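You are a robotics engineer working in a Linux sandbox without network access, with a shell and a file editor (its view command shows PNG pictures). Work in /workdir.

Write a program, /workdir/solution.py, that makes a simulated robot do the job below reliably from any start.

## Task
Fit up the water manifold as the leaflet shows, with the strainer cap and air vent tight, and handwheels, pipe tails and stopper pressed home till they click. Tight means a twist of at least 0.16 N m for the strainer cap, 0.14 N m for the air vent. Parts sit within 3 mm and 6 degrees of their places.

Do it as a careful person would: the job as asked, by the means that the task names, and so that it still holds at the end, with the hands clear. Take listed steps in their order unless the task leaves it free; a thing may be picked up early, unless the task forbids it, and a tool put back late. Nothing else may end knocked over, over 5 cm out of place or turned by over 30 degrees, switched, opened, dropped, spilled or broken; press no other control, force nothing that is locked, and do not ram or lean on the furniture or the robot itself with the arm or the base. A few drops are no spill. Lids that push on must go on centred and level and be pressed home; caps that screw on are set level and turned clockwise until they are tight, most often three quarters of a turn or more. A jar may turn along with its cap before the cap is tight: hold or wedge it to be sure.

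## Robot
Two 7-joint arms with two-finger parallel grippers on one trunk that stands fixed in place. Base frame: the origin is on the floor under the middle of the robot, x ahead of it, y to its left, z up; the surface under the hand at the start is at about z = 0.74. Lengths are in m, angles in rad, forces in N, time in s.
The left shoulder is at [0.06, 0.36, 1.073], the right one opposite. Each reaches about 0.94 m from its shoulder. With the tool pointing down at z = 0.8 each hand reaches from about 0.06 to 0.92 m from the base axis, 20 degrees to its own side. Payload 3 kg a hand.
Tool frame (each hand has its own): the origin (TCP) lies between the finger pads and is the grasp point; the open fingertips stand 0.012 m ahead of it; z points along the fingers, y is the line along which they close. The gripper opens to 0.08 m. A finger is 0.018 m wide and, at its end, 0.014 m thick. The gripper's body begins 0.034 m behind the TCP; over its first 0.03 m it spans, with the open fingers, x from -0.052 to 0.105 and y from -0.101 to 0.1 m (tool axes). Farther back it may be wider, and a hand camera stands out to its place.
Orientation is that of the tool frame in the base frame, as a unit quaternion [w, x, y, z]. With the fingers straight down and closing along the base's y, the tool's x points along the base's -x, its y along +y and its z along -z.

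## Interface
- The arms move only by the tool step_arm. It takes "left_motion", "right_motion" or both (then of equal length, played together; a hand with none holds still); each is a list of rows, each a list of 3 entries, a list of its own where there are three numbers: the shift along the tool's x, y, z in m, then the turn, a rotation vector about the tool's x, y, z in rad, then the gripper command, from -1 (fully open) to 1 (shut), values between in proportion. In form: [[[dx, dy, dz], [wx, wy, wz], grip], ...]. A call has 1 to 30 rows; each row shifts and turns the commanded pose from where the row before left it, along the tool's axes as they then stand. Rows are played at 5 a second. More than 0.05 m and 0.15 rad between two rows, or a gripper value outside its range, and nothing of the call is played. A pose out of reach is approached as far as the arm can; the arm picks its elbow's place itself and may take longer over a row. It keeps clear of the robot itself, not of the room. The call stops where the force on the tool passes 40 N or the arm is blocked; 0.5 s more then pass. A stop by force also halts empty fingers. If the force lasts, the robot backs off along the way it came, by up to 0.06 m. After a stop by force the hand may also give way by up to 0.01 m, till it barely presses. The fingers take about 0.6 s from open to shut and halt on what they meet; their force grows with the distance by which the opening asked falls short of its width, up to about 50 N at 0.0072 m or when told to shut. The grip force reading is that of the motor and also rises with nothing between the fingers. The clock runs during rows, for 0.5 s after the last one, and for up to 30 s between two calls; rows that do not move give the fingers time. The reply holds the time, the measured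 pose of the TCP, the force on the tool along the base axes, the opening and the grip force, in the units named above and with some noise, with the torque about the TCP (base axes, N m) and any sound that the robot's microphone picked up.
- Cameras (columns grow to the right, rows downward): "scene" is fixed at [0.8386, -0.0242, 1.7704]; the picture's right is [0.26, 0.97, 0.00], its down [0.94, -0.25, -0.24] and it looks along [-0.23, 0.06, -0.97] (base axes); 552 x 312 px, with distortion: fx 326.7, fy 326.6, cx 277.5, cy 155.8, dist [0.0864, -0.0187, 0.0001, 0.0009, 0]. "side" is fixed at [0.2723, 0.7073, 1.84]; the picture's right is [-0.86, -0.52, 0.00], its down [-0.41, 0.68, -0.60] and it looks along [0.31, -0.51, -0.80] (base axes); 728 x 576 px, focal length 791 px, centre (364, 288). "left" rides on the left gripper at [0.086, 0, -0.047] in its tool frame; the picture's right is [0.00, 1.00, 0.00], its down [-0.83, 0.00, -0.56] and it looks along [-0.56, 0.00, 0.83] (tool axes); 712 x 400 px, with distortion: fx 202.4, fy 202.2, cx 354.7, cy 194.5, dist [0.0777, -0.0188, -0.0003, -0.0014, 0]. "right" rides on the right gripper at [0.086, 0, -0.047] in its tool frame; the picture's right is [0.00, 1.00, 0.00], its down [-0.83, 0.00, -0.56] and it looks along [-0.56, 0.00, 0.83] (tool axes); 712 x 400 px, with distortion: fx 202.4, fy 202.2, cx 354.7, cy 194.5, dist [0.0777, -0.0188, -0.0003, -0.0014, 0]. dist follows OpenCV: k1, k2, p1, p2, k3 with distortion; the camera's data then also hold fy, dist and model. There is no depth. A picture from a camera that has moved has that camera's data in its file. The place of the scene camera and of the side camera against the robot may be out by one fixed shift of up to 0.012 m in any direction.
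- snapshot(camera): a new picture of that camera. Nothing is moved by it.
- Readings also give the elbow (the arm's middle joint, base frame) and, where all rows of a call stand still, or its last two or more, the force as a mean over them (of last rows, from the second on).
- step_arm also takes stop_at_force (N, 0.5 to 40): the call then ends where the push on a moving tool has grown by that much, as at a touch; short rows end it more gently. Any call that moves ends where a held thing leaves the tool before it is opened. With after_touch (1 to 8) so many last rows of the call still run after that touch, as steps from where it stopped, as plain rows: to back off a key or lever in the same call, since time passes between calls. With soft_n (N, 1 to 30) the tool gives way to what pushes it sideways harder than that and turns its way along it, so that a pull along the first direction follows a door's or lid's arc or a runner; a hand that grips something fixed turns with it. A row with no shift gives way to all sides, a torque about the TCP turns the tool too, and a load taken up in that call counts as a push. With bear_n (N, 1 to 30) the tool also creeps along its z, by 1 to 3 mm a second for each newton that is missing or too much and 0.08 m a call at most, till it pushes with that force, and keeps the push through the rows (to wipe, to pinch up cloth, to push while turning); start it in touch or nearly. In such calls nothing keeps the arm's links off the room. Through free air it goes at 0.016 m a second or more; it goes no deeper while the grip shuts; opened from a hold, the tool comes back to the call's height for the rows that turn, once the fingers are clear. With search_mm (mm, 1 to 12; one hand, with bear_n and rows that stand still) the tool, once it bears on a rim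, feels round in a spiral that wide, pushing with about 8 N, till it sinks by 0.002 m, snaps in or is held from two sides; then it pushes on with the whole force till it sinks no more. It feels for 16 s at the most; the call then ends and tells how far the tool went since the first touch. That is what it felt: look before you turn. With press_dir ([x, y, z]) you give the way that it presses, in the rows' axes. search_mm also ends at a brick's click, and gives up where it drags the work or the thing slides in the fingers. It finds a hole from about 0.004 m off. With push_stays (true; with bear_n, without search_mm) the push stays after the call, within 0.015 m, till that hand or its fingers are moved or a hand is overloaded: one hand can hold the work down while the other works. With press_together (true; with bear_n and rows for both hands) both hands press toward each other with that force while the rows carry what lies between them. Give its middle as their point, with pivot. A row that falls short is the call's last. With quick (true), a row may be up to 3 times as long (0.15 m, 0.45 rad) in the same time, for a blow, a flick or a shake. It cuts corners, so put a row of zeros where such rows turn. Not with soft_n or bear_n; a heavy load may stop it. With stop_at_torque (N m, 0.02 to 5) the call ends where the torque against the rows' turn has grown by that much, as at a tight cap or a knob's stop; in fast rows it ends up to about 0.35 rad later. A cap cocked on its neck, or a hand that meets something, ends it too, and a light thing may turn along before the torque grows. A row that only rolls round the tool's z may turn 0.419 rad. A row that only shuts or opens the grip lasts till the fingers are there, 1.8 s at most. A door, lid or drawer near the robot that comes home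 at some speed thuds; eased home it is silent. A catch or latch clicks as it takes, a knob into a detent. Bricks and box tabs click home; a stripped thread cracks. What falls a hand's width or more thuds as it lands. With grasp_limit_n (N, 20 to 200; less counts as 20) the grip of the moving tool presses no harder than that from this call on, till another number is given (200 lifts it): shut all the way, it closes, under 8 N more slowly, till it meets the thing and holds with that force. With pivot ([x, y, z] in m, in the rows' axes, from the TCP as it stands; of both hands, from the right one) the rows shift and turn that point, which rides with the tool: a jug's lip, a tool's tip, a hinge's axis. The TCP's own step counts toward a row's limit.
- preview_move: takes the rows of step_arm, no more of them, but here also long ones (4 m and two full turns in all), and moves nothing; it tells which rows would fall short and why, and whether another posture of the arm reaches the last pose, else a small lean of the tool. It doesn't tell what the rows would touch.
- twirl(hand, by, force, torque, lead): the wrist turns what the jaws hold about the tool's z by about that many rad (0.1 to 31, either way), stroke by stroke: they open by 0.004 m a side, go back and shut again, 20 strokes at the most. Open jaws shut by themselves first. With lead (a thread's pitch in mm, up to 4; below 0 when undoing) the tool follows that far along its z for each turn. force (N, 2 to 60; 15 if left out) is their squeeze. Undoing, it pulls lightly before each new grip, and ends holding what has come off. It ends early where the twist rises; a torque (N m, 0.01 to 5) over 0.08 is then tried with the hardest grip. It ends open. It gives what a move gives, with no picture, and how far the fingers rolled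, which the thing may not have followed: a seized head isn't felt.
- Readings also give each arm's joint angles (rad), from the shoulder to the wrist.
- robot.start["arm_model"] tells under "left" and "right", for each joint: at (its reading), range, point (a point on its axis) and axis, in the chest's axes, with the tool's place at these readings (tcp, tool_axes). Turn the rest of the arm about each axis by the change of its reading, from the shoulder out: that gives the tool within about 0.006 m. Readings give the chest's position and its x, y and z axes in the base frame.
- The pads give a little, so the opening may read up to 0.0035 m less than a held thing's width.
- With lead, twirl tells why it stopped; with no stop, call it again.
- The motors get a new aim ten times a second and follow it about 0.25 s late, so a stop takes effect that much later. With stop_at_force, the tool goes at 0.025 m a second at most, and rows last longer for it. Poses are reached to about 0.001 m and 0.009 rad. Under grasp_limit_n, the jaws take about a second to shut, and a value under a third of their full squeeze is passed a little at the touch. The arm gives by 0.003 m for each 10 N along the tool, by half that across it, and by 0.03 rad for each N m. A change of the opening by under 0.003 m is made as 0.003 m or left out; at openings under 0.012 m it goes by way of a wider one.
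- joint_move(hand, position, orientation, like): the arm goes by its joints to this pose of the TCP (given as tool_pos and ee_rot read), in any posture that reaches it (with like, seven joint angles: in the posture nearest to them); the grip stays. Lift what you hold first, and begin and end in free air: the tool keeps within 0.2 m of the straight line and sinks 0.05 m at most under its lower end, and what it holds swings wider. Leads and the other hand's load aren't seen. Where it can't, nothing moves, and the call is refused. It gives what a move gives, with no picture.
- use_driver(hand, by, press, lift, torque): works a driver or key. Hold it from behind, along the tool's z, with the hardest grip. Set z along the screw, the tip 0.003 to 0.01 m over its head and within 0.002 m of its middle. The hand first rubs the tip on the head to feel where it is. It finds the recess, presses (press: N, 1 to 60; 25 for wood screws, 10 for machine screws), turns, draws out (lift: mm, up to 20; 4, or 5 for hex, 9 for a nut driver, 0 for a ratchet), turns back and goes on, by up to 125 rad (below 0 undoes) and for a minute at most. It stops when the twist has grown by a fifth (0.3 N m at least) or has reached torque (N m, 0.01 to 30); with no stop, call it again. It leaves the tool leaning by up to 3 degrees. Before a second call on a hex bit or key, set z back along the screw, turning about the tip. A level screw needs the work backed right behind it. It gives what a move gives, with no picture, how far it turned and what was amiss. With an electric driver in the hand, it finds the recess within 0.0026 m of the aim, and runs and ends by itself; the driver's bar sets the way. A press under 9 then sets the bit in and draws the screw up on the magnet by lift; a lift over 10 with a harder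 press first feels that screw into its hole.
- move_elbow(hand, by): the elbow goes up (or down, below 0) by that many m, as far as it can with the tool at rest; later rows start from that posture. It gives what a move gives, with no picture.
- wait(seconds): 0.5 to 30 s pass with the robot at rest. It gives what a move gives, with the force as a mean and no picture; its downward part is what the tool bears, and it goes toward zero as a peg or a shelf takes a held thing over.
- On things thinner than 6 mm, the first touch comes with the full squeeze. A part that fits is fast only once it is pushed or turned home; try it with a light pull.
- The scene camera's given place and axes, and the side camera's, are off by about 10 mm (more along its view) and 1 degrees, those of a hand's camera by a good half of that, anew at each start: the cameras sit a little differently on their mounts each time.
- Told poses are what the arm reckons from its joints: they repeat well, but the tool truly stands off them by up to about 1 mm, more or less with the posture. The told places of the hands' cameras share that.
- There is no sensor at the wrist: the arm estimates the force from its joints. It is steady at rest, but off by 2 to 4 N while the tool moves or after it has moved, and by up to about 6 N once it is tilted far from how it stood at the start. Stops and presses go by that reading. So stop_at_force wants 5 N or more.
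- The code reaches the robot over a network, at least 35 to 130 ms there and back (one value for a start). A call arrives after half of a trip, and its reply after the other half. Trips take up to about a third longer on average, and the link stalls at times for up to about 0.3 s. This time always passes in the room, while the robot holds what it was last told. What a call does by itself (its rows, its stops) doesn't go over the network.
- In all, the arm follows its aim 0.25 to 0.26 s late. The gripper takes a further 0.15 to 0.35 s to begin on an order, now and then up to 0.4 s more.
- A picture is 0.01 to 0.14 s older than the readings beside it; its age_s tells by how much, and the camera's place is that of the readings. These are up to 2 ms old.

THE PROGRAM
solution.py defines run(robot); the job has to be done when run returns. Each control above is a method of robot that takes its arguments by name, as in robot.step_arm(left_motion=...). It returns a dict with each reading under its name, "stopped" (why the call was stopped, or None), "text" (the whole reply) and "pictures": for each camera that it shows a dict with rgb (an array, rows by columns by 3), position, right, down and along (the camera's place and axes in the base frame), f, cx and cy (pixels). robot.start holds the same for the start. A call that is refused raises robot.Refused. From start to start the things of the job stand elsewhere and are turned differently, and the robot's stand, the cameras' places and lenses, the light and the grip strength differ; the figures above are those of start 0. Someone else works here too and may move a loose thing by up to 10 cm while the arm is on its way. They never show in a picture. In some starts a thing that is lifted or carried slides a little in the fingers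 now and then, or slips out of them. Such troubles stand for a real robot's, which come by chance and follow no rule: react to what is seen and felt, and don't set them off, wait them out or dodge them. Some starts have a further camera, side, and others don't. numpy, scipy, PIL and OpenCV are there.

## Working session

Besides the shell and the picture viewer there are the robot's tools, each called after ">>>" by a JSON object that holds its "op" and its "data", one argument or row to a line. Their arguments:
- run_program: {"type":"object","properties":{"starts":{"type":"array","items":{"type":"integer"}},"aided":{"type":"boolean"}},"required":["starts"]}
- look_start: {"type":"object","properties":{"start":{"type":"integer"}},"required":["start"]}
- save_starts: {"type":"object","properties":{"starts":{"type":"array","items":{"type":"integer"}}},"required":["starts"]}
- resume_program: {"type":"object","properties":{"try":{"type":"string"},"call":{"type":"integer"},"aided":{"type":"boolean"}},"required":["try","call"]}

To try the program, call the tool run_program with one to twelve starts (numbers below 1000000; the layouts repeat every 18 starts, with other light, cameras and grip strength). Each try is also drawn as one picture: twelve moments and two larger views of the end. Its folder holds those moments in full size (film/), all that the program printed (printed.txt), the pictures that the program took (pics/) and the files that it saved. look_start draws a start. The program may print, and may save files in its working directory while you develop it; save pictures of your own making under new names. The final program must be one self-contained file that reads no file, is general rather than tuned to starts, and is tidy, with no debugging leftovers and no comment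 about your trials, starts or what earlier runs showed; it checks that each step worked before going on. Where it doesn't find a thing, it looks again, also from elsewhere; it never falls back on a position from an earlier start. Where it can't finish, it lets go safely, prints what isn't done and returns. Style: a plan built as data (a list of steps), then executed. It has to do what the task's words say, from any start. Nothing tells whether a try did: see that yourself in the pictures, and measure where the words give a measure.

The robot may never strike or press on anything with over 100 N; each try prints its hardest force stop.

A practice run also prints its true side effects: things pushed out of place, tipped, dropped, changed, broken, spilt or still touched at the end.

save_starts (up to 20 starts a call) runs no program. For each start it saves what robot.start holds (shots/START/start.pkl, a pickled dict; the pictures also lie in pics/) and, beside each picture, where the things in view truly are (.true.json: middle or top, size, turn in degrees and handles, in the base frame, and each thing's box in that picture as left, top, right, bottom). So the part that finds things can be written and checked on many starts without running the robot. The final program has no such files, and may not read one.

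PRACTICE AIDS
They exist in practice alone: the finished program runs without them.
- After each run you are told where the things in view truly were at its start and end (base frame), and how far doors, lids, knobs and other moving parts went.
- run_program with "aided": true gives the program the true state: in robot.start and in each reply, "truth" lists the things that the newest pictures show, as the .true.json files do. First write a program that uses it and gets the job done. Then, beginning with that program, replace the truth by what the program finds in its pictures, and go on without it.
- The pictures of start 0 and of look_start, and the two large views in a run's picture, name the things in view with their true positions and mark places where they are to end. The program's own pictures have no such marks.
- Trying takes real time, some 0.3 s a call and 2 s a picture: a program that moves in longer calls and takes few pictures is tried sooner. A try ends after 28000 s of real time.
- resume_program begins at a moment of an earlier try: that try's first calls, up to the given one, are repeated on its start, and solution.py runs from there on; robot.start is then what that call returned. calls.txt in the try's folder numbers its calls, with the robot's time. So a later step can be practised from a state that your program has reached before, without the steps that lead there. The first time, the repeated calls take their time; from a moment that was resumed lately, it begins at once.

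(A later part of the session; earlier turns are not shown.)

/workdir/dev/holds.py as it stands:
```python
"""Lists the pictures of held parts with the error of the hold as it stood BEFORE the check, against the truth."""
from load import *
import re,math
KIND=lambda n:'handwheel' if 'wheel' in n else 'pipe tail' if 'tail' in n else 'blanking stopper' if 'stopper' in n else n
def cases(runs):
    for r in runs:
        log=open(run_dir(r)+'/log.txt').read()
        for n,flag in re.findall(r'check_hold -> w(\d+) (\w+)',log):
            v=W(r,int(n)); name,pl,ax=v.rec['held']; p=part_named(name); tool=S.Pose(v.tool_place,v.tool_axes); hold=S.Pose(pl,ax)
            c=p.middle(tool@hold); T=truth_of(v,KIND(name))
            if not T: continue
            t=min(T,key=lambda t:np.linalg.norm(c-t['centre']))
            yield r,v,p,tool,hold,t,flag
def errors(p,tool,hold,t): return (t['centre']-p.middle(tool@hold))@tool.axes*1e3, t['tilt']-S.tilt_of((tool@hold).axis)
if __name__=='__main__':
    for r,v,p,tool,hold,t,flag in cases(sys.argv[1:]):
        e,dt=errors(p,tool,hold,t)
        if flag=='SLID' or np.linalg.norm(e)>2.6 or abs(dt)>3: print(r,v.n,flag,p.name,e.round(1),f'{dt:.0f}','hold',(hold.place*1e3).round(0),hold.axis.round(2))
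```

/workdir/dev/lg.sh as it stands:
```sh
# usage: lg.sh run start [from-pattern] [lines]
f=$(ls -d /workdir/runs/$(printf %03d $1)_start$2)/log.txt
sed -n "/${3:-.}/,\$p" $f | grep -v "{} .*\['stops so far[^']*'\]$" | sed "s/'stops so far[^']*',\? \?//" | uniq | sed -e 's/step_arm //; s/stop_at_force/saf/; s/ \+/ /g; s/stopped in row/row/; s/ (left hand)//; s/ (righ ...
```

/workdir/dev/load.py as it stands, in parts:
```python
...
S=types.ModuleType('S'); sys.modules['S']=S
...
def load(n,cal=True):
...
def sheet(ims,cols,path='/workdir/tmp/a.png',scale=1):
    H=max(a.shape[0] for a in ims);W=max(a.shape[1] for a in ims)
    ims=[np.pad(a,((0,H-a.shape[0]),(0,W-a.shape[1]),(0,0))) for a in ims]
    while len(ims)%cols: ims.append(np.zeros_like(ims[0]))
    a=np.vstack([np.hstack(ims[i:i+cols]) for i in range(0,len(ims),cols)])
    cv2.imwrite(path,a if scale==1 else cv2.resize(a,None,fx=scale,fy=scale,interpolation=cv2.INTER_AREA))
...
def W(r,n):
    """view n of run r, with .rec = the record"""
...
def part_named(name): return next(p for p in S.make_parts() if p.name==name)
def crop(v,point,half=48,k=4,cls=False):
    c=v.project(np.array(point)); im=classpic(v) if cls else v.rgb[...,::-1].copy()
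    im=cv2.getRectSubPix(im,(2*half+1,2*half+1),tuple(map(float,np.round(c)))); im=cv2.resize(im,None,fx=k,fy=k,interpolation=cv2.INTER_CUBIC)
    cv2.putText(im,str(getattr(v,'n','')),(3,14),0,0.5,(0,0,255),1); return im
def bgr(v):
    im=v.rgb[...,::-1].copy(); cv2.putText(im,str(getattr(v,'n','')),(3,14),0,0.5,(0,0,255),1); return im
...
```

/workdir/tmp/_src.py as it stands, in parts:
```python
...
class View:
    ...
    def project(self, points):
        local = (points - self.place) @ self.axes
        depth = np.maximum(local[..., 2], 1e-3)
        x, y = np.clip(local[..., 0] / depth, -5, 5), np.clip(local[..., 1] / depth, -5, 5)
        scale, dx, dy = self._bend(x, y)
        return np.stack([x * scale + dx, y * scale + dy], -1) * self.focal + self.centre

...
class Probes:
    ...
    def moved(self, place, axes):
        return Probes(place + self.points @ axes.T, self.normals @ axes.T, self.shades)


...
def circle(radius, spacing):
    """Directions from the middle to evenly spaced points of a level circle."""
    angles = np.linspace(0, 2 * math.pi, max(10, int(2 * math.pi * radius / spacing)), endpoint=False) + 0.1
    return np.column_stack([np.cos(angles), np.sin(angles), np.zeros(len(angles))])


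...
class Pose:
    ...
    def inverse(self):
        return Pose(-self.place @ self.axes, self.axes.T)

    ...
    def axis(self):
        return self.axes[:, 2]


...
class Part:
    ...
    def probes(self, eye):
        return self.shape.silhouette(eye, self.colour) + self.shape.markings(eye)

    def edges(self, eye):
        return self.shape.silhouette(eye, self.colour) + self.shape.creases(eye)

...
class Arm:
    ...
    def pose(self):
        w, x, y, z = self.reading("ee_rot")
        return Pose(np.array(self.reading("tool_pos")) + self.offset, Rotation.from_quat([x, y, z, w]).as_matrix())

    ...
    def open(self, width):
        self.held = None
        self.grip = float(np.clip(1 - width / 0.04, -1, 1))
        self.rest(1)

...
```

```bash
cd /workdir/dev && W=200 bash lg.sh 18 36 "=== blue pipe" 70
```

```text
[243|653] fit ==================== blue pipe tail
[248|667] confirm -> w57 True [ 758.41 -386.86 748.01] z[-0.04 -0.04 1. ] T [ 1.16 1.32 -0.07] tilt 0
[248|667] take right blue pipe tail [ 754.8 -389.8 827.9] yaw 50 tilt 13.3 cost 1.4 w 15/31
[251|674] . right {'saf': 9} [ 755.5 -390.2 827.8] F [-1.0, -0.2, -0.7] o 0.0308 []
[255|680] check_hold -> w58 ok hold [13.67 -0. 78.99] z[-0.18 0. -0.98] T [2.76 0.71 0. ] tilt 3
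[255|680] mm -> w58 0.74 [769.81 -12.71] yaw 97.34
[258|684] . right {'saf': 6} [814.1 -76.5 884.7] F [-1.8, -0.9, -3.0] o 0.0148 ['row 4 FORCE']
[258|684] depth -> -0.1 lateral [ 0.29 -0.1 ] [813.5 -76.3 884.8] yaw 28 tilt 10.0
[259|701] . right {'bear_n': 8, 'search_mm': 3} [812.6 -75.5 884.4] F [1.5, -5.0, 8.1] o 0.0148 ['the right tool went since the first touch: [-0.0014, 0.0004, -0.0004]']
[259|701] depth -> 0.2 lateral [ 0.07 -0.17] [812. -75.3 884.5] yaw 29 tilt 10.5
[260|702] . right {'saf': 6} [812.8 -75.6 884.3] F [-1.2, -1.2, 0.4] o 0.0148 ['row 3 FORCE']
[260|702] depth -> 0.3 lateral [-0.51 0.09] [812.2 -75.4 884.4] yaw 28 tilt 10.1
[263|705] check_hold -> w59 SLID hold [24.53 -0. 75.32] z[-0.31 0. -0.95] T [-0.09 -0.96 0.5 ] tilt 6
[263|705] mm -> w59 0.74 [769.87 -12.7 ] yaw 97.35
[265|707] check_hold -> w60 SLID hold [21.89 -0. 76.13] z[-0.28 0. -0.96] T [ 0.2 -0.34 0.05] tilt 2
[265|707] mm -> w60 0.67 [769.79 -12.86] yaw 97.38
[268|712] . right {'saf': 6} [814.6 -75.5 864.8] F [1.2, -1.6, 0.6] o 0.0148 ['row 10 FORCE']
[268|712] depth -> 18.8 lateral [0.51 0.27] [814. -75.6 864.9] yaw 28 tilt 15.9
[269|714] . right {'saf': 25} [815.8 -75.4 864.6] F [-4.3, -2.5, 19.3] o 0.0148 []
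[269|714] depth -> 19.0 lateral [2.06 0.27] [815.2 -75.5 864.7] yaw 28 tilt 16.1
[270|717] . right {'saf': 36} [816.8 -75. 863.4] F [-6.7, -3.9, 3.0] o 0.0148 ['heard: snap', 'row 8: the force on the tool passed its limit at 41 N (the readings are from after the stop); the command
[274|721] mm -> w61 0.72 [769.94 -12.86] yaw 97.37
[274|721] see_in_seat -> w61 rise -0.2 T [-0.63 -0.81 -0.24] tilt 0
[274|721] fit ==================== green pipe tail
[277|728] confirm -> w62 True [ 675.83 -253.73 747.94] z[-0.02 -0.09 1. ] T [-0.08 1.61 -0.29] tilt 0
[277|728] take right green pipe tail [ 674.4 -261.2 827.6] yaw 80 tilt 25.4 cost 2.2 w 15/31
[280|736] . right {'saf': 9} [ 674.8 -261.5 827.8] F [-1.5, -1.9, -1.5] o 0.0312 []
[284|742] check_hold -> w63 SLID hold [35.08 0. 88.57] z[-0.34 -0. -0.94] T [ -0.42 -1.25 -15.23] tilt 5
[284|742] mm -> w63 0.69 [769.79 -12.82] yaw 97.26
[287|747] . right {'saf': 6} [809.2 -24.9 884. ] F [0.5, -0.3, -0.6] o 0.0148 ['row 10 FORCE']
[287|747] depth -> 15.6 lateral [-0.12 1.37] [808.7 -24.8 884.1] yaw 59 tilt 20.0
[288|750] . right {'saf': 25} [811. -22.9 883.4] F [-2.5, 1.4, 22.5] o 0.0148 []
[288|750] depth -> 16.2 lateral [1.99 3.59] [810.5 -22.8 883.5] yaw 58 tilt 20.2
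[289|752] . right {'saf': 36} [814.3 -20.4 882.2] F [-1.5, -0.2, 2.2] o 0.0148 ['row 9: the force on the tool passed its limit at 41 N (the readings are from after the stop); the commanded pose is now
[291|756] . right {'saf': 8} [814.3 -20.1 886.5] F [0.3, -0.5, -1.1] o 0.0148 []
Fitting the green pipe tail: the green pipe tail did not click; trying again.
[292|757] put_down right for right
[294|762] check_hold -> w64 ok hold [35.08 0. 88.57] z[-0.34 -0. -0.94] T [ -0.27 2.51 -16.39] tilt 11
[296|766] . right {'saf': 5} [623.7 -81.2 827.5] F [-1.2, 0.3, -1.1] o 0.0148 []
[298|768] put_down -> [622.5 -80.7 887.2] yaw 100 tilt 20.2
[300|770] survey 
[334|834] survey -> manifold [770.18 -13.51 740. ] stopper [692.0, -357.0, 758.0]; green pipe tail [614.0, -18.0, 747.0]; yellow pipe tail [754.0, -261.0, 798.0]
[334|834] fit ==================== green pipe tail
[339|856] confirm -> w80 True [620.59 -66.89 747.99] z[-0.15 0.99 -0.01] T [-0.97 -0.46 -0.42] tilt 90
[339|856] take right green pipe tail [613.8 -22.4 754.1] yaw 99 tilt 0.5 cost 2.5 w 15/31
[342|865] . right {'saf': 9} [614.6 -21.8 753.8] F [-1.6, -0.2, 0.8] o 0.0315 []
[344|867] hand_over right
[344|867] handing -> [530. 27.9 916.9] yaw 90 tilt 44.8 take [ 0. 0. 80.] yaw -0 tilt 0.0
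[346|872] check_hold -> w81 ok hold [45.78 0. 6.49] z[-1. -0. -0.] T [-0.61 -1.39 -0.36] tilt 45
[350|881] . left {'saf': 10} [530.3 57.5 935.3] F [3.7, -0.3, -0.4] o 0.0315 []
[355|891] put_down left for right
[357|896] check_hold -> w82 ok hold [ 0. 0. 80.] z[ 0. 0. -1.] T [-0.43 0.49 0.23] tilt 1
[359|899] . left {'saf': 5} [564.1 12.5 820.2] F [1.0, -0.3, 0.0] o 0.0148 ['row 5 FORCE']
[361|901] put_down -> [563.5 12. 880.5] yaw -100 tilt 0.2
[364|907] confirm -> w83 True [563.52 10.31 739.9 ] z[0.01 0.01 1. ] T [-0.18 -1.16 -0.1 ] tilt 0
[364|907] take left green pipe tail [564. 11.2 819.9] yaw -110 tilt 20.7 cost 2.4 w 15/31
[367|914] . left {'saf': 9} [563.8 12.2 820.3] F [1.7, 0.2, 1.1] o 0.0315 []
[371|922] check_hold -> w84 ok hold [27.44 0. 75.17] z[-0.35 -0. -0.94] T [ 0.25 -1.74 -0.11] tilt 1
[371|922] mm -> w84 0.69 [769.99 -13.35] yaw 97.65
[374|927] . left {'saf': 6} [808.2 -28.3 865.4] F [1.5, -0.1, 1.2] o 0.0148 ['row 10 FORCE']
[374|927] depth -> 19.3 lateral [ 0.22 -0.6 ] [807.8 -28.7 865.2] yaw -40 tilt 20.1
[375|929] . left {'saf': 25} [808.3 -28.2 864.2] F [-4.0, 2.5, 19.4] o 0.0148 ['heard: snap']
[379|934] mm -> w85 0.70 [770.01 -13.41] yaw 97.66
[379|934] see_in_seat -> w85 rise -0.9 T [ 0.37 -0.57 -0.92] tilt 0
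[379|934] fit ==================== stopper
[388|962] confirm -> w87 True [ 711.51 -353.79 755.48] z[-0.98 -0.17 0.14] T [-0.5 -1.19 0.39] tilt 81
[388|962] take right stopper [ 703.7 -355.1 763.3] yaw -170 tilt 8.2 cost 2.5 w 15/31
[392|978] . right {'saf': 9} [ 704.8 -354.7 763.1] F [-2.1, -0.4, -1.4] o 0.0308 []
[394|980] hand_over right
[394|980] handing -> [529.9 1.5 891. ] yaw 90 tilt 45.0 take [ 0. 0. 37.] yaw -0 tilt 0.0
```

```bash
cd /workdir/dev && python - <<'E'
from load import *
import json,collections
c=collections.Counter()
for f in glob.glob('/workdir/shots/*/pics/*scene*.true.json')+glob.glob('/workdir/shots/*/*scene*.true.json'):
    d=json.load(open(f)); T=d if isinstance(d,list) else d.get('things',d)
    for t in T:
        if t['name']=='pipe tail': c[t.get('tilt')]+=1
print(c)
ims=[]
for n in (57,58,59,62,63,84):
    v=W('18s36',n); im=bgr(v)
    if v.rec['held']:
        name,pl,ax=v.rec['held']; p=part_named(name); pose=S.Pose(v.tool_place,v.tool_axes)@S.Pose(pl,ax)
        pr=p.probes(pose.inverse()@v.place).moved(pose.place,pose.axes)
        im=cv2.resize(im[100:400,206:506],None,fx=2,fy=2,interpolation=cv2.INTER_CUBIC)
        for u in v.project(pr.points): cv2.circle(im,tuple(np.round((u-[206,100]+.5)*2-.5).astype(int).tolist()),1,(255,0,255),-1)
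    else: im=cv2.resize(im[100:400,206:506],None,fx=2,fy=2,interpolation=cv2.INTER_CUBIC)
    ims.append(im)
sheet(ims,3)
E
```

```text
Counter({0: 54})
```

View /workdir/tmp/a.png

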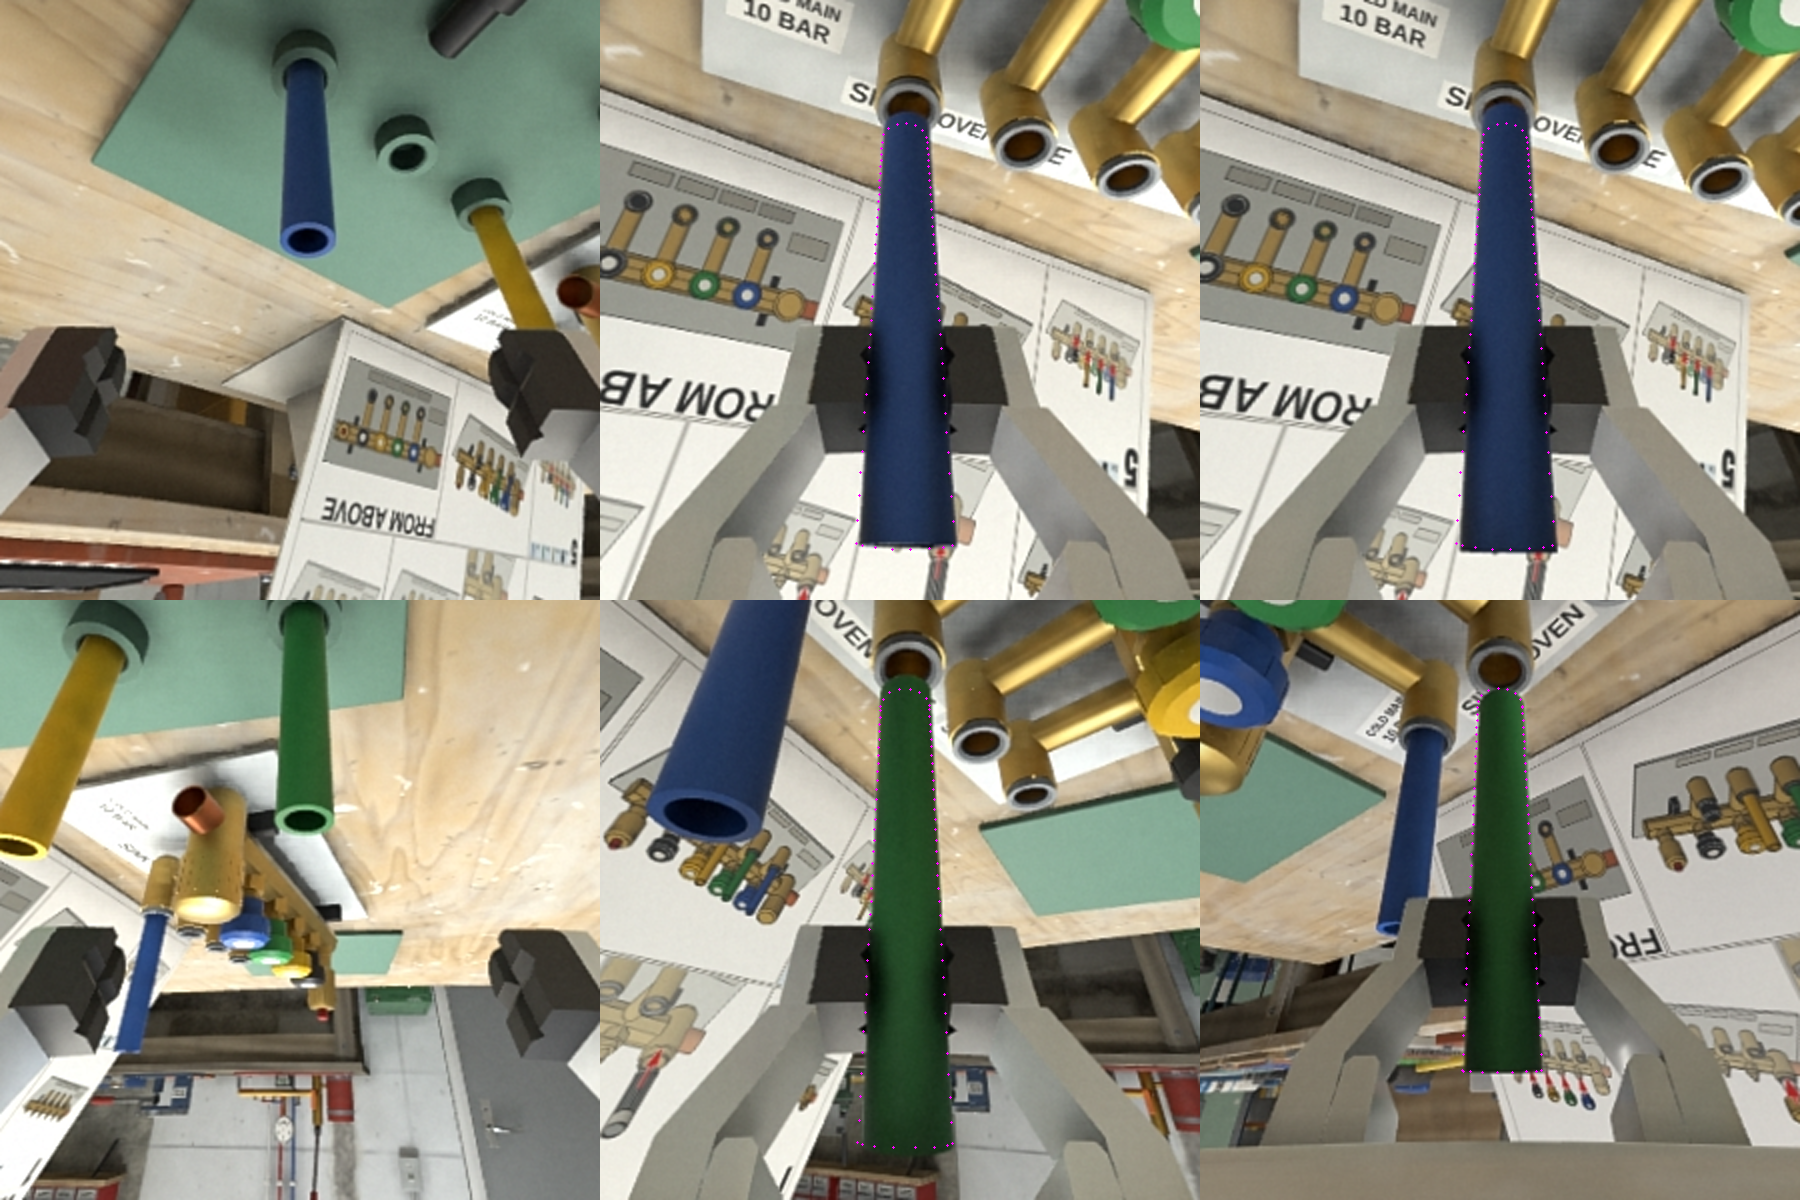

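```bash
cd /workdir/dev && cat > holdpics.py <<'E'
from holds import *
def pic(v,p,tool,holds,k=2,box=(206,100,300)):
    x,y,n=box
    im=cv2.resize(v.rgb[y:y+n,x:x+n,::-1].copy(),None,fx=k,fy=k,interpolation=cv2.INTER_CUBIC)
    for hold,col in zip(holds,[(255,0,255),(0,255,255),(255,255,0)]):
        pose=tool@hold; pr=p.edges(pose.inverse()@v.place).moved(pose.place,pose.axes)
        for u in v.project(pr.points): cv2.circle(im,tuple(np.round((u-[x,y]+.5)*k-.5).astype(int).tolist()),1,col,-1)
    return im
E
python - <<'E'
from holdpics import *
runs=['18s36','18s37','18s39','18s43','18s47','18s50','18s52','18s53']
ims=[]
for r,v,p,tool,hold,t,flag in cases(runs):
    e,dt=errors(p,tool,hold,t)
    if 'tail' not in p.name and (flag=='SLID' or np.linalg.norm(e)>2.6 or abs(dt)>3):
        print(len(ims),r,v.n,flag,p.name,e.round(1),f'{dt:.0f}','hold',(hold.place*1e3).round(0),hold.axis.round(2))
        im=pic(v,p,tool,[hold],k=2,box=(266,190,190)); cv2.putText(im,f'{r} {v.n} {flag}',(3,14),0,0.5,(0,0,255),1); ims.append(im)
sheet(ims[:20],5)
E
```

```text
0 18s36 88 SLID stopper [-1.   0.4 -0.2] -0 hold [ 9. -0.  7.] [-1.  0. -0.]
1 18s36 89 ok stopper [ 1.8 -0.2 -4.3] -10 hold [ 6. -0.  8.] [-0.98  0.    0.17]
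2 18s36 90 SLID stopper [4.3 0.6 2.5] 9 hold [ 0.  0. 37.] [ 0.  0. -1.]
3 18s36 91 ok stopper [ 4.9  0.5 -3.6] 9 hold [-1.  0. 43.] [ 0.03  0.   -1.  ]
4 18s36 145 ok stopper [ 1.4  0.9 -0.1] 4 hold [ 6.  0. 37.] [-0.17 -0.   -0.98]
5 18s43 22 SLID strainer cap [-0.2 -0.6  0.2] -0 hold [ 0. -0. 20.] [ 0.01  0.   -1.  ]
6 18s43 62 SLID stopper [-0.3 -1.2  0.7] -2 hold [ 9. -0.  6.] [-1.  0.  0.]
7 18s43 63 ok stopper [-3.3 -1.1 -2.6] -18 hold [10. -0.  3.] [-0.96  0.    0.28]
8 18s43 64 SLID stopper [-2.2  0.6 -0.8] 16 hold [ 0.  0. 38.] [ 0.  0. -1.]
9 18s43 65 SLID stopper [-1.6 -0.7  3.1] 7 hold [ 3.  0. 36.] [-0.17  0.   -0.98]
10 18s43 66 ok stopper [-3.  -0.3  1.3] 7 hold [ 4.  0. 38.] [-0.17  0.   -0.98]
11 18s47 15 SLID strainer [-0.4  1.   2.7] -0 hold [-1.  0. 57.] [ 0. -0. -1.]
12 18s47 48 ok air vent [-2.7 -0.3 -0.5] -0 hold [ 1. -0. 39.] [ 0.  0. -1.]
13 18s50 94 SLID stopper [ 0.9  0.1 -0.1] 1 hold [5. 0. 4.] [-0.98 -0.    0.18]
14 18s50 95 ok stopper [-3.5 -0.1 -0.8] -7 hold [7. 0. 1.] [-0.95 -0.    0.31]
15 18s50 96 SLID stopper [-0.3  1.2 -1.8] 8 hold [ 0.  0. 37.] [ 0.  0. -1.]
16 18s50 97 ok stopper [-0.6  1.3  1. ] 8 hold [ 0.  0. 35.] [ 0.  0. -1.]
17 18s50 100 ok stopper [ 0.9 -0.6 -2.6] 4 hold [ 0. -0. 37.] [-0.  0. -1.]
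18 18s52 74 SLID green handwheel [ 1.1 -0.4 -0.1] 4 hold [ 1. -0. 23.] [ 0.  0. -1.]
19 18s52 109 SLID yellow handwheel [-4.1 -0.1  1.3] 0 hold [ 1. -0.  3.] [ 0.35 -0.    0.94]
20 18s52 110 ok yellow handwheel [ 2.4 -0.7 -1.7] 0 hold [-6. -0.  6.] [ 0.35 -0.    0.94]
21 18s53 90 SLID stopper [-1.4  0.2  0.4] -0 hold [5. 0. 3.] [-1. -0.  0.]
22 18s53 91 ok stopper [-0.7 -0.2 -1.8] -10 hold [4. 0. 2.] [-0.98 -0.    0.18]
23 18s53 92 ok stopper [-2.3 -0.2  0.2] 11 hold [ 0.  0. 37.] [ 0.  0. -1.]
```

View /workdir/tmp/a.png

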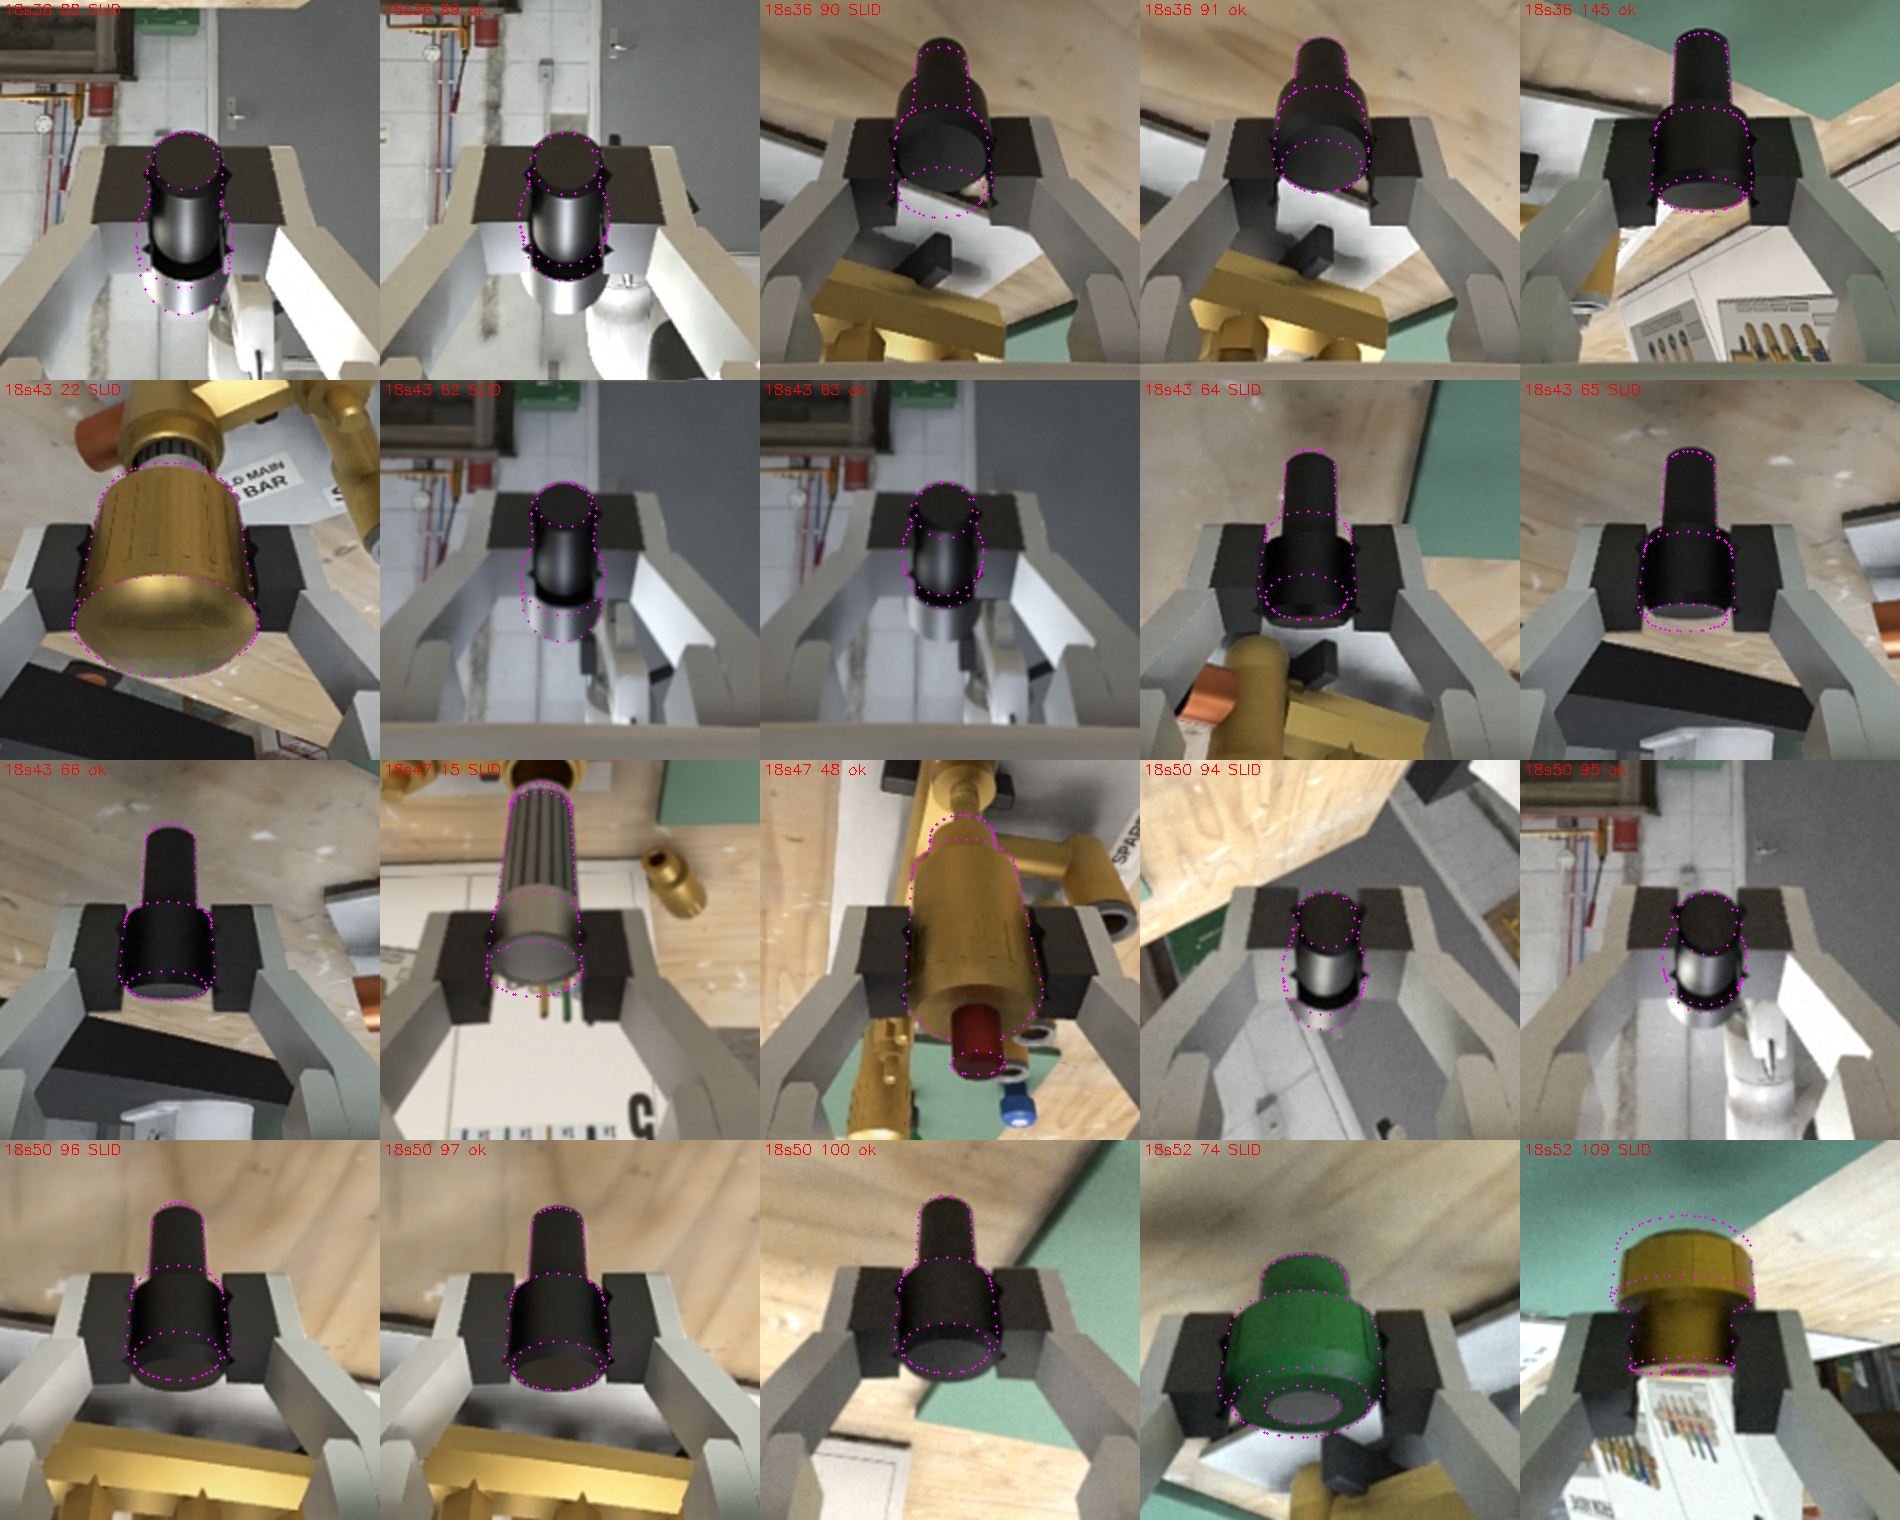

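```bash
cd /workdir/dev && python - <<'E'
from holdpics import *
for r,v,p,tool,hold,t,flag in cases(['18s37','18s47']):
    e,dt=errors(p,tool,hold,t)
    print(r,v.n,flag,p.name,e.round(1),f'{dt:.0f}','hold',(hold.place*1e3).round(0),hold.axis.round(2))
E
W=200 bash lg.sh 18 37 "=== blue pipe" 32
```

```text
18s37 17 ok strainer [ 0.8 -0.8  0.2] 1 hold [ 0. -0. 57.] [-0.  0. -1.]
18s37 20 ok strainer cap [ 0.4 -0.3 -0.2] -0 hold [ 0. -0. 20.] [-0.  0. -1.]
18s37 24 ok air vent [ 1.  -1.1  0.7] -1 hold [17. -0.  8.] [-1.    0.    0.01]
18s37 25 ok air vent [ 0.3 -0.1  1.3] 2 hold [ 0.  0. 42.] [ 0.  0. -1.]
18s37 27 ok air vent [-1.1 -0.4  0.3] -0 hold [ 0.  0. 39.] [ 0. -0. -1.]
18s37 30 ok blue handwheel [0.4 1.2 0.4] 0 hold [ 0. -0.  1.] [ 0. -0.  1.]
18s37 31 ok blue handwheel [ 0.   0.4 -0.5] -0 hold [ 0.  0. 28.] [ 0.  0. -1.]
18s37 33 ok blue handwheel [-0.7  1.  -0. ] 1 hold [ 0. -0. 23.] [ 0.  0. -1.]
18s37 36 ok green handwheel [ 0.4  0.3 -0.2] -0 hold [-0. -0. 23.] [-0.  0. -1.]
18s37 39 ok yellow handwheel [ 0.3 -0.7 -0.5] -0 hold [ 3.  0. 23.] [-0.17 -0.   -0.99]
18s37 42 ok black handwheel [ 0.6  1.6 -0.3] -0 hold [ 5.  0. 23.] [-0.17 -0.   -0.99]
18s37 45 ok blue pipe tail [ 6.8 -1.7 25.6] 5 hold [ 0.  0. 80.] [-0. -0. -1.]
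18s37 62 ok blue pipe tail [-1.1 -0.6  1.1] 91 hold [45. -0.  6.] [-1.    0.    0.01]
18s37 63 ok blue pipe tail [-0.8  0.8 -0.3] 179 hold [ 0.  0. 80.] [ 0.  0. -1.]
18s37 65 ok blue pipe tail [1.4 0.8 0.2] 179 hold [-0.  0. 80.] [ 0. -0. -1.]
18s37 66 ok blue pipe tail [ 2.2  0.4 -0.8] 177 hold [-0.  0. 80.] [ 0. -0. -1.]
18s37 82 ok blue pipe tail [ 1.3  0.6 -0.4] 179 hold [-0. -0. 80.] [ 0.  0. -1.]
18s37 83 ok blue pipe tail [ 2.   0.5 -1.1] 178 hold [-0. -0. 80.] [ 0.  0. -1.]
18s37 99 ok blue pipe tail [ 4.2  0.5 -0.2] 177 hold [-0.  0. 80.] [ 0. -0. -1.]
18s37 100 ok blue pipe tail [ 4.8  0.7 -0.9] 177 hold [-0.  0. 80.] [ 0. -0. -1.]
18s37 116 ok blue pipe tail [ 1.7  0.5 -0.2] 178 hold [ 0. -0. 81.] [ 0.  0. -1.]
18s37 117 ok blue pipe tail [ 2.5  1.1 -0.4] 176 hold [ 0. -0. 81.] [ 0.  0. -1.]
18s37 133 ok blue pipe tail [1.4 0.8 0. ] 178 hold [ 0. -0. 80.] [-0.  0. -1.]
18s37 134 ok blue pipe tail [ 2.3  1.3 -0.2] 177 hold [ 0. -0. 80.] [-0.  0. -1.]
18s47 15 SLID strainer [-0.4  1.   2.7] -0 hold [-1.  0. 57.] [ 0. -0. -1.]
18s47 18 ok strainer cap [-0.2  0.4 -0.4] -0 hold [ 0.  0. 20.] [-0. -0. -1.]
18s47 22 ok air vent [ 0.2  0.9 -0.6] 1 hold [ 0. 28.  6.] [ 0.01 -1.   -0.01]
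18s47 45 ok air vent [ 0.6 -0.5 -1. ] -1 hold [17.  0.  0.] [-1. -0. -0.]
18s47 46 ok air vent [-0.7 -0.5 -0. ] 1 hold [ 0.  0. 42.] [ 0.  0. -1.]
18s47 48 ok air vent [-2.7 -0.3 -0.5] -0 hold [ 1. -0. 39.] [ 0.  0. -1.]
18s47 51 ok blue handwheel [-0.9  0.6  0.3] -0 hold [ 4.  0. 22.] [-0.18 -0.   -0.98]
18s47 54 ok green handwheel [ 0.5  0.  -0.2] 0 hold [ 5. -0. 23.] [-0.18  0.   -0.98]
18s47 57 ok yellow handwheel [-0.1  0.2 -0.6] -0 hold [ 8.  0. 22.] [-0.34 -0.   -0.94]
18s47 60 ok black handwheel [ 0.4  1.1 -0.2] -0 hold [ 8.  0. 22.] [-0.34 -0.   -0.94]
18s47 63 ok blue pipe tail [2.1 0.2 0.5] 3 hold [-0.  0. 80.] [ 0. -0. -1.]
18s47 64 ok blue pipe tail [ 3.3  0.1 -1.4] 4 hold [-0.  0. 80.] [ 0. -0. -1.]
18s47 65 SLID blue pipe tail [ 4.6  0.5 -1.9] 6 hold [-0.  0. 80.] [ 0. -0. -1.]
18s47 66 ok blue pipe tail [-0.2  1.  -2.3] 0 hold [11.  0. 79.] [-0.14 -0.   -0.99]
18s47 69 ok green pipe tail [ 1.6  0.1 -0.4] 4 hold [-0.  0. 80.] [-0. -0. -1.]
18s47 70 SLID green pipe tail [ 3.1  0.  -1.5] 6 hold [-0.  0. 80.] [-0. -0. -1.]
18s47 71 ok green pipe tail [-2.4  0.1  0.5] 2 hold [12.  0. 77.] [-0.14 -0.   -0.99]
18s47 77 ok stopper [-0.8 -0.5  1.5] -0 hold [ 4. -0.  3.] [-1.    0.   -0.01]
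18s47 80 ok stopper [-1.4 -0.3  0.5] 1 hold [ 9. -0.  3.] [-1.  0. -0.]
18s47 81 ok stopper [ 1.2 -0.3 -0.4] 1 hold [ 0.  0. 37.] [ 0.  0. -1.]
18s47 83 ok stopper [0.3 1.3 0.2] 1 hold [ 1. -0. 37.] [ 0.  0. -1.]
18s47 86 ok yellow pipe tail [3.  1.1 0. ] 3 hold [ 0.  0. 81.] [-0. -0. -1.]
[228|654] fit ==================== blue pipe tail
[231|660] confirm -> w44 True [ 694.03 -503.06 747.91] z[-0.05 0.04 1. ] T [ 1.74 -2.97 -0.19] tilt 0
[231|660] take right blue pipe tail [ 690.4 -499.7 827.8] yaw -40 tilt 3.5 cost 0.7 w 15/31
[234|668] . right {'saf': 9} [ 690.9 -500.1 827.1] F [1.0, 1.1, 2.2] o 0.031 []
[239|677] . right {} [ 589.5 -169.2 910.4] F [0.7, 0.7, 3.4] o 0.0136 ['row 4: the force on the tool passed its limit at 42 N (the readings are from after the stop); the commanded pose is now the me']
Fitting the blue pipe tail: the right hand did not get to its pose (row 4: the force on the tool passed its limit at 42 N (the readings are from after the stop); the commanded pose is now the measured
[240|678] put_down right for right
[242|683] check_hold -> w45 ok hold [ 0.43 0. 80. ] z[-0. -0. -1.] T [ 6.07 -3. 25.61] tilt 5
[244|685] . right {'saf': 5} [688.5 13.4 845.5] F [0.0, -1.2, 3.9] o 0.0136 ['row 3 FORCE']
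[246|689] put_down -> [688.7 13.8 905. ] yaw -40 tilt 1.2
[246|689] survey 
[280|754] survey -> manifold [ 659.68 -146.74 740. ] stopper [646.0, -465.0, 759.0]; blue pipe tail [732.0, 1.0, 747.0]; green pipe tail [620.0, -363.0, 798.0]; yellow pipe tail [699.0, -369.0, 798.0]
[280|754] fit ==================== blue pipe tail
[286|779] confirm -> w61 True [778.7 -12.66 748.08] z[-0.97 0.26 -0.01] T [ 0.43 -1.63 -0.59] tilt 90
[286|779] take right blue pipe tail [735.2 -0.9 754.1] yaw 165 tilt 0.8 cost 2.3 w 15/31
[289|788] . right {'saf': 9} [735.5 -1.3 753.9] F [2.2, 0.0, 0.4] o 0.0313 []
[291|791] hand_over right
[291|791] handing -> [530. 27.4 916.4] yaw 90 tilt 45.3 take [ 0. 0. 80.] yaw 90 tilt 0.0
[293|796] check_hold -> w62 ok hold [45.14 -0. 6.16] z[-1. 0. 0.01] T [-0.64 -1.58 -0.03] tilt 136
[297|805] . left {'saf': 10} [528.3 55.9 936. ] F [1.3, 1.6, 0.9] o 0.031 []
[302|815] put_down left for right
[304|820] check_hold -> w63 ok hold [ 0. 0. 80.] z[ 0. 0. -1.] T [-0.78 -0.75 -0.33] tilt 179
[306|824] . left {'saf': 5} [612.5 72.3 827. ] F [-0.4, 2.4, 0.5] o 0.0146 ['row 6 FORCE']
[308|826] put_down -> [612.3 71.5 887.5] yaw -0 tilt 0.3
[311|830] confirm -> w64 True [616.05 71.43 747.88] z[-0.02 0.01 1. ] T [ 0.97 -0.23 -0.14] tilt 180
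[311|830] take left blue pipe tail [614.3 72. 827.9] yaw 0 tilt 1.3 cost 0.7 w 15/31
[314|838] . left {'saf': 9} [613.7 72.9 827.1] F [-0.7, 1.7, 0.1] o 0.031 []
[318|844] check_hold -> w65 ok hold [-0.37 0. 80.19] z[ 0. -0. -1.] T [ 1.42 -0.8 0.22] tilt 179
[318|844] mm -> w65 0.82 [ 661.14 -146.35] yaw -8.65
[321|849] . left {'saf': 6} [ 588.1 -170. 863.3] F [-2.6, 1.5, 3.5] o 0.0146 []
[321|849] depth -> 20.7 lateral [ 0.59 -0.05] [ 588.5 -170.9 864. ] yaw -0 tilt 0.3
[322|851] . left {'saf': 25} [ 588.3 -170.5 863.3] F [-8.1, 5.9, 25.7] o 0.0146 []
```

```bash
cd /workdir/dev && python - <<'E'
from holdpics import *
ims=[]
for r,n in (('18s37',44),('18s37',60),('18s37',61),('18s37',64),('18s37',65),('18s37',45),('18s36',79),('18s36',80),('18s36',83)):
    v=W(r,n); name='blue pipe tail' if r=='18s37' else 'green pipe tail'
    if v.rec['held']: c=S.Pose(v.tool_place,v.tool_axes)@S.Pose(*v.rec['held'][1:])@(S.UP*0.05)
    else: c=S.Pose(*v.rec['parts'][name])@(S.UP*0.05)
    ims.append(crop(v,c,half=110,k=2.7))
sheet(ims,3)
E
```

```text
(no output)
```

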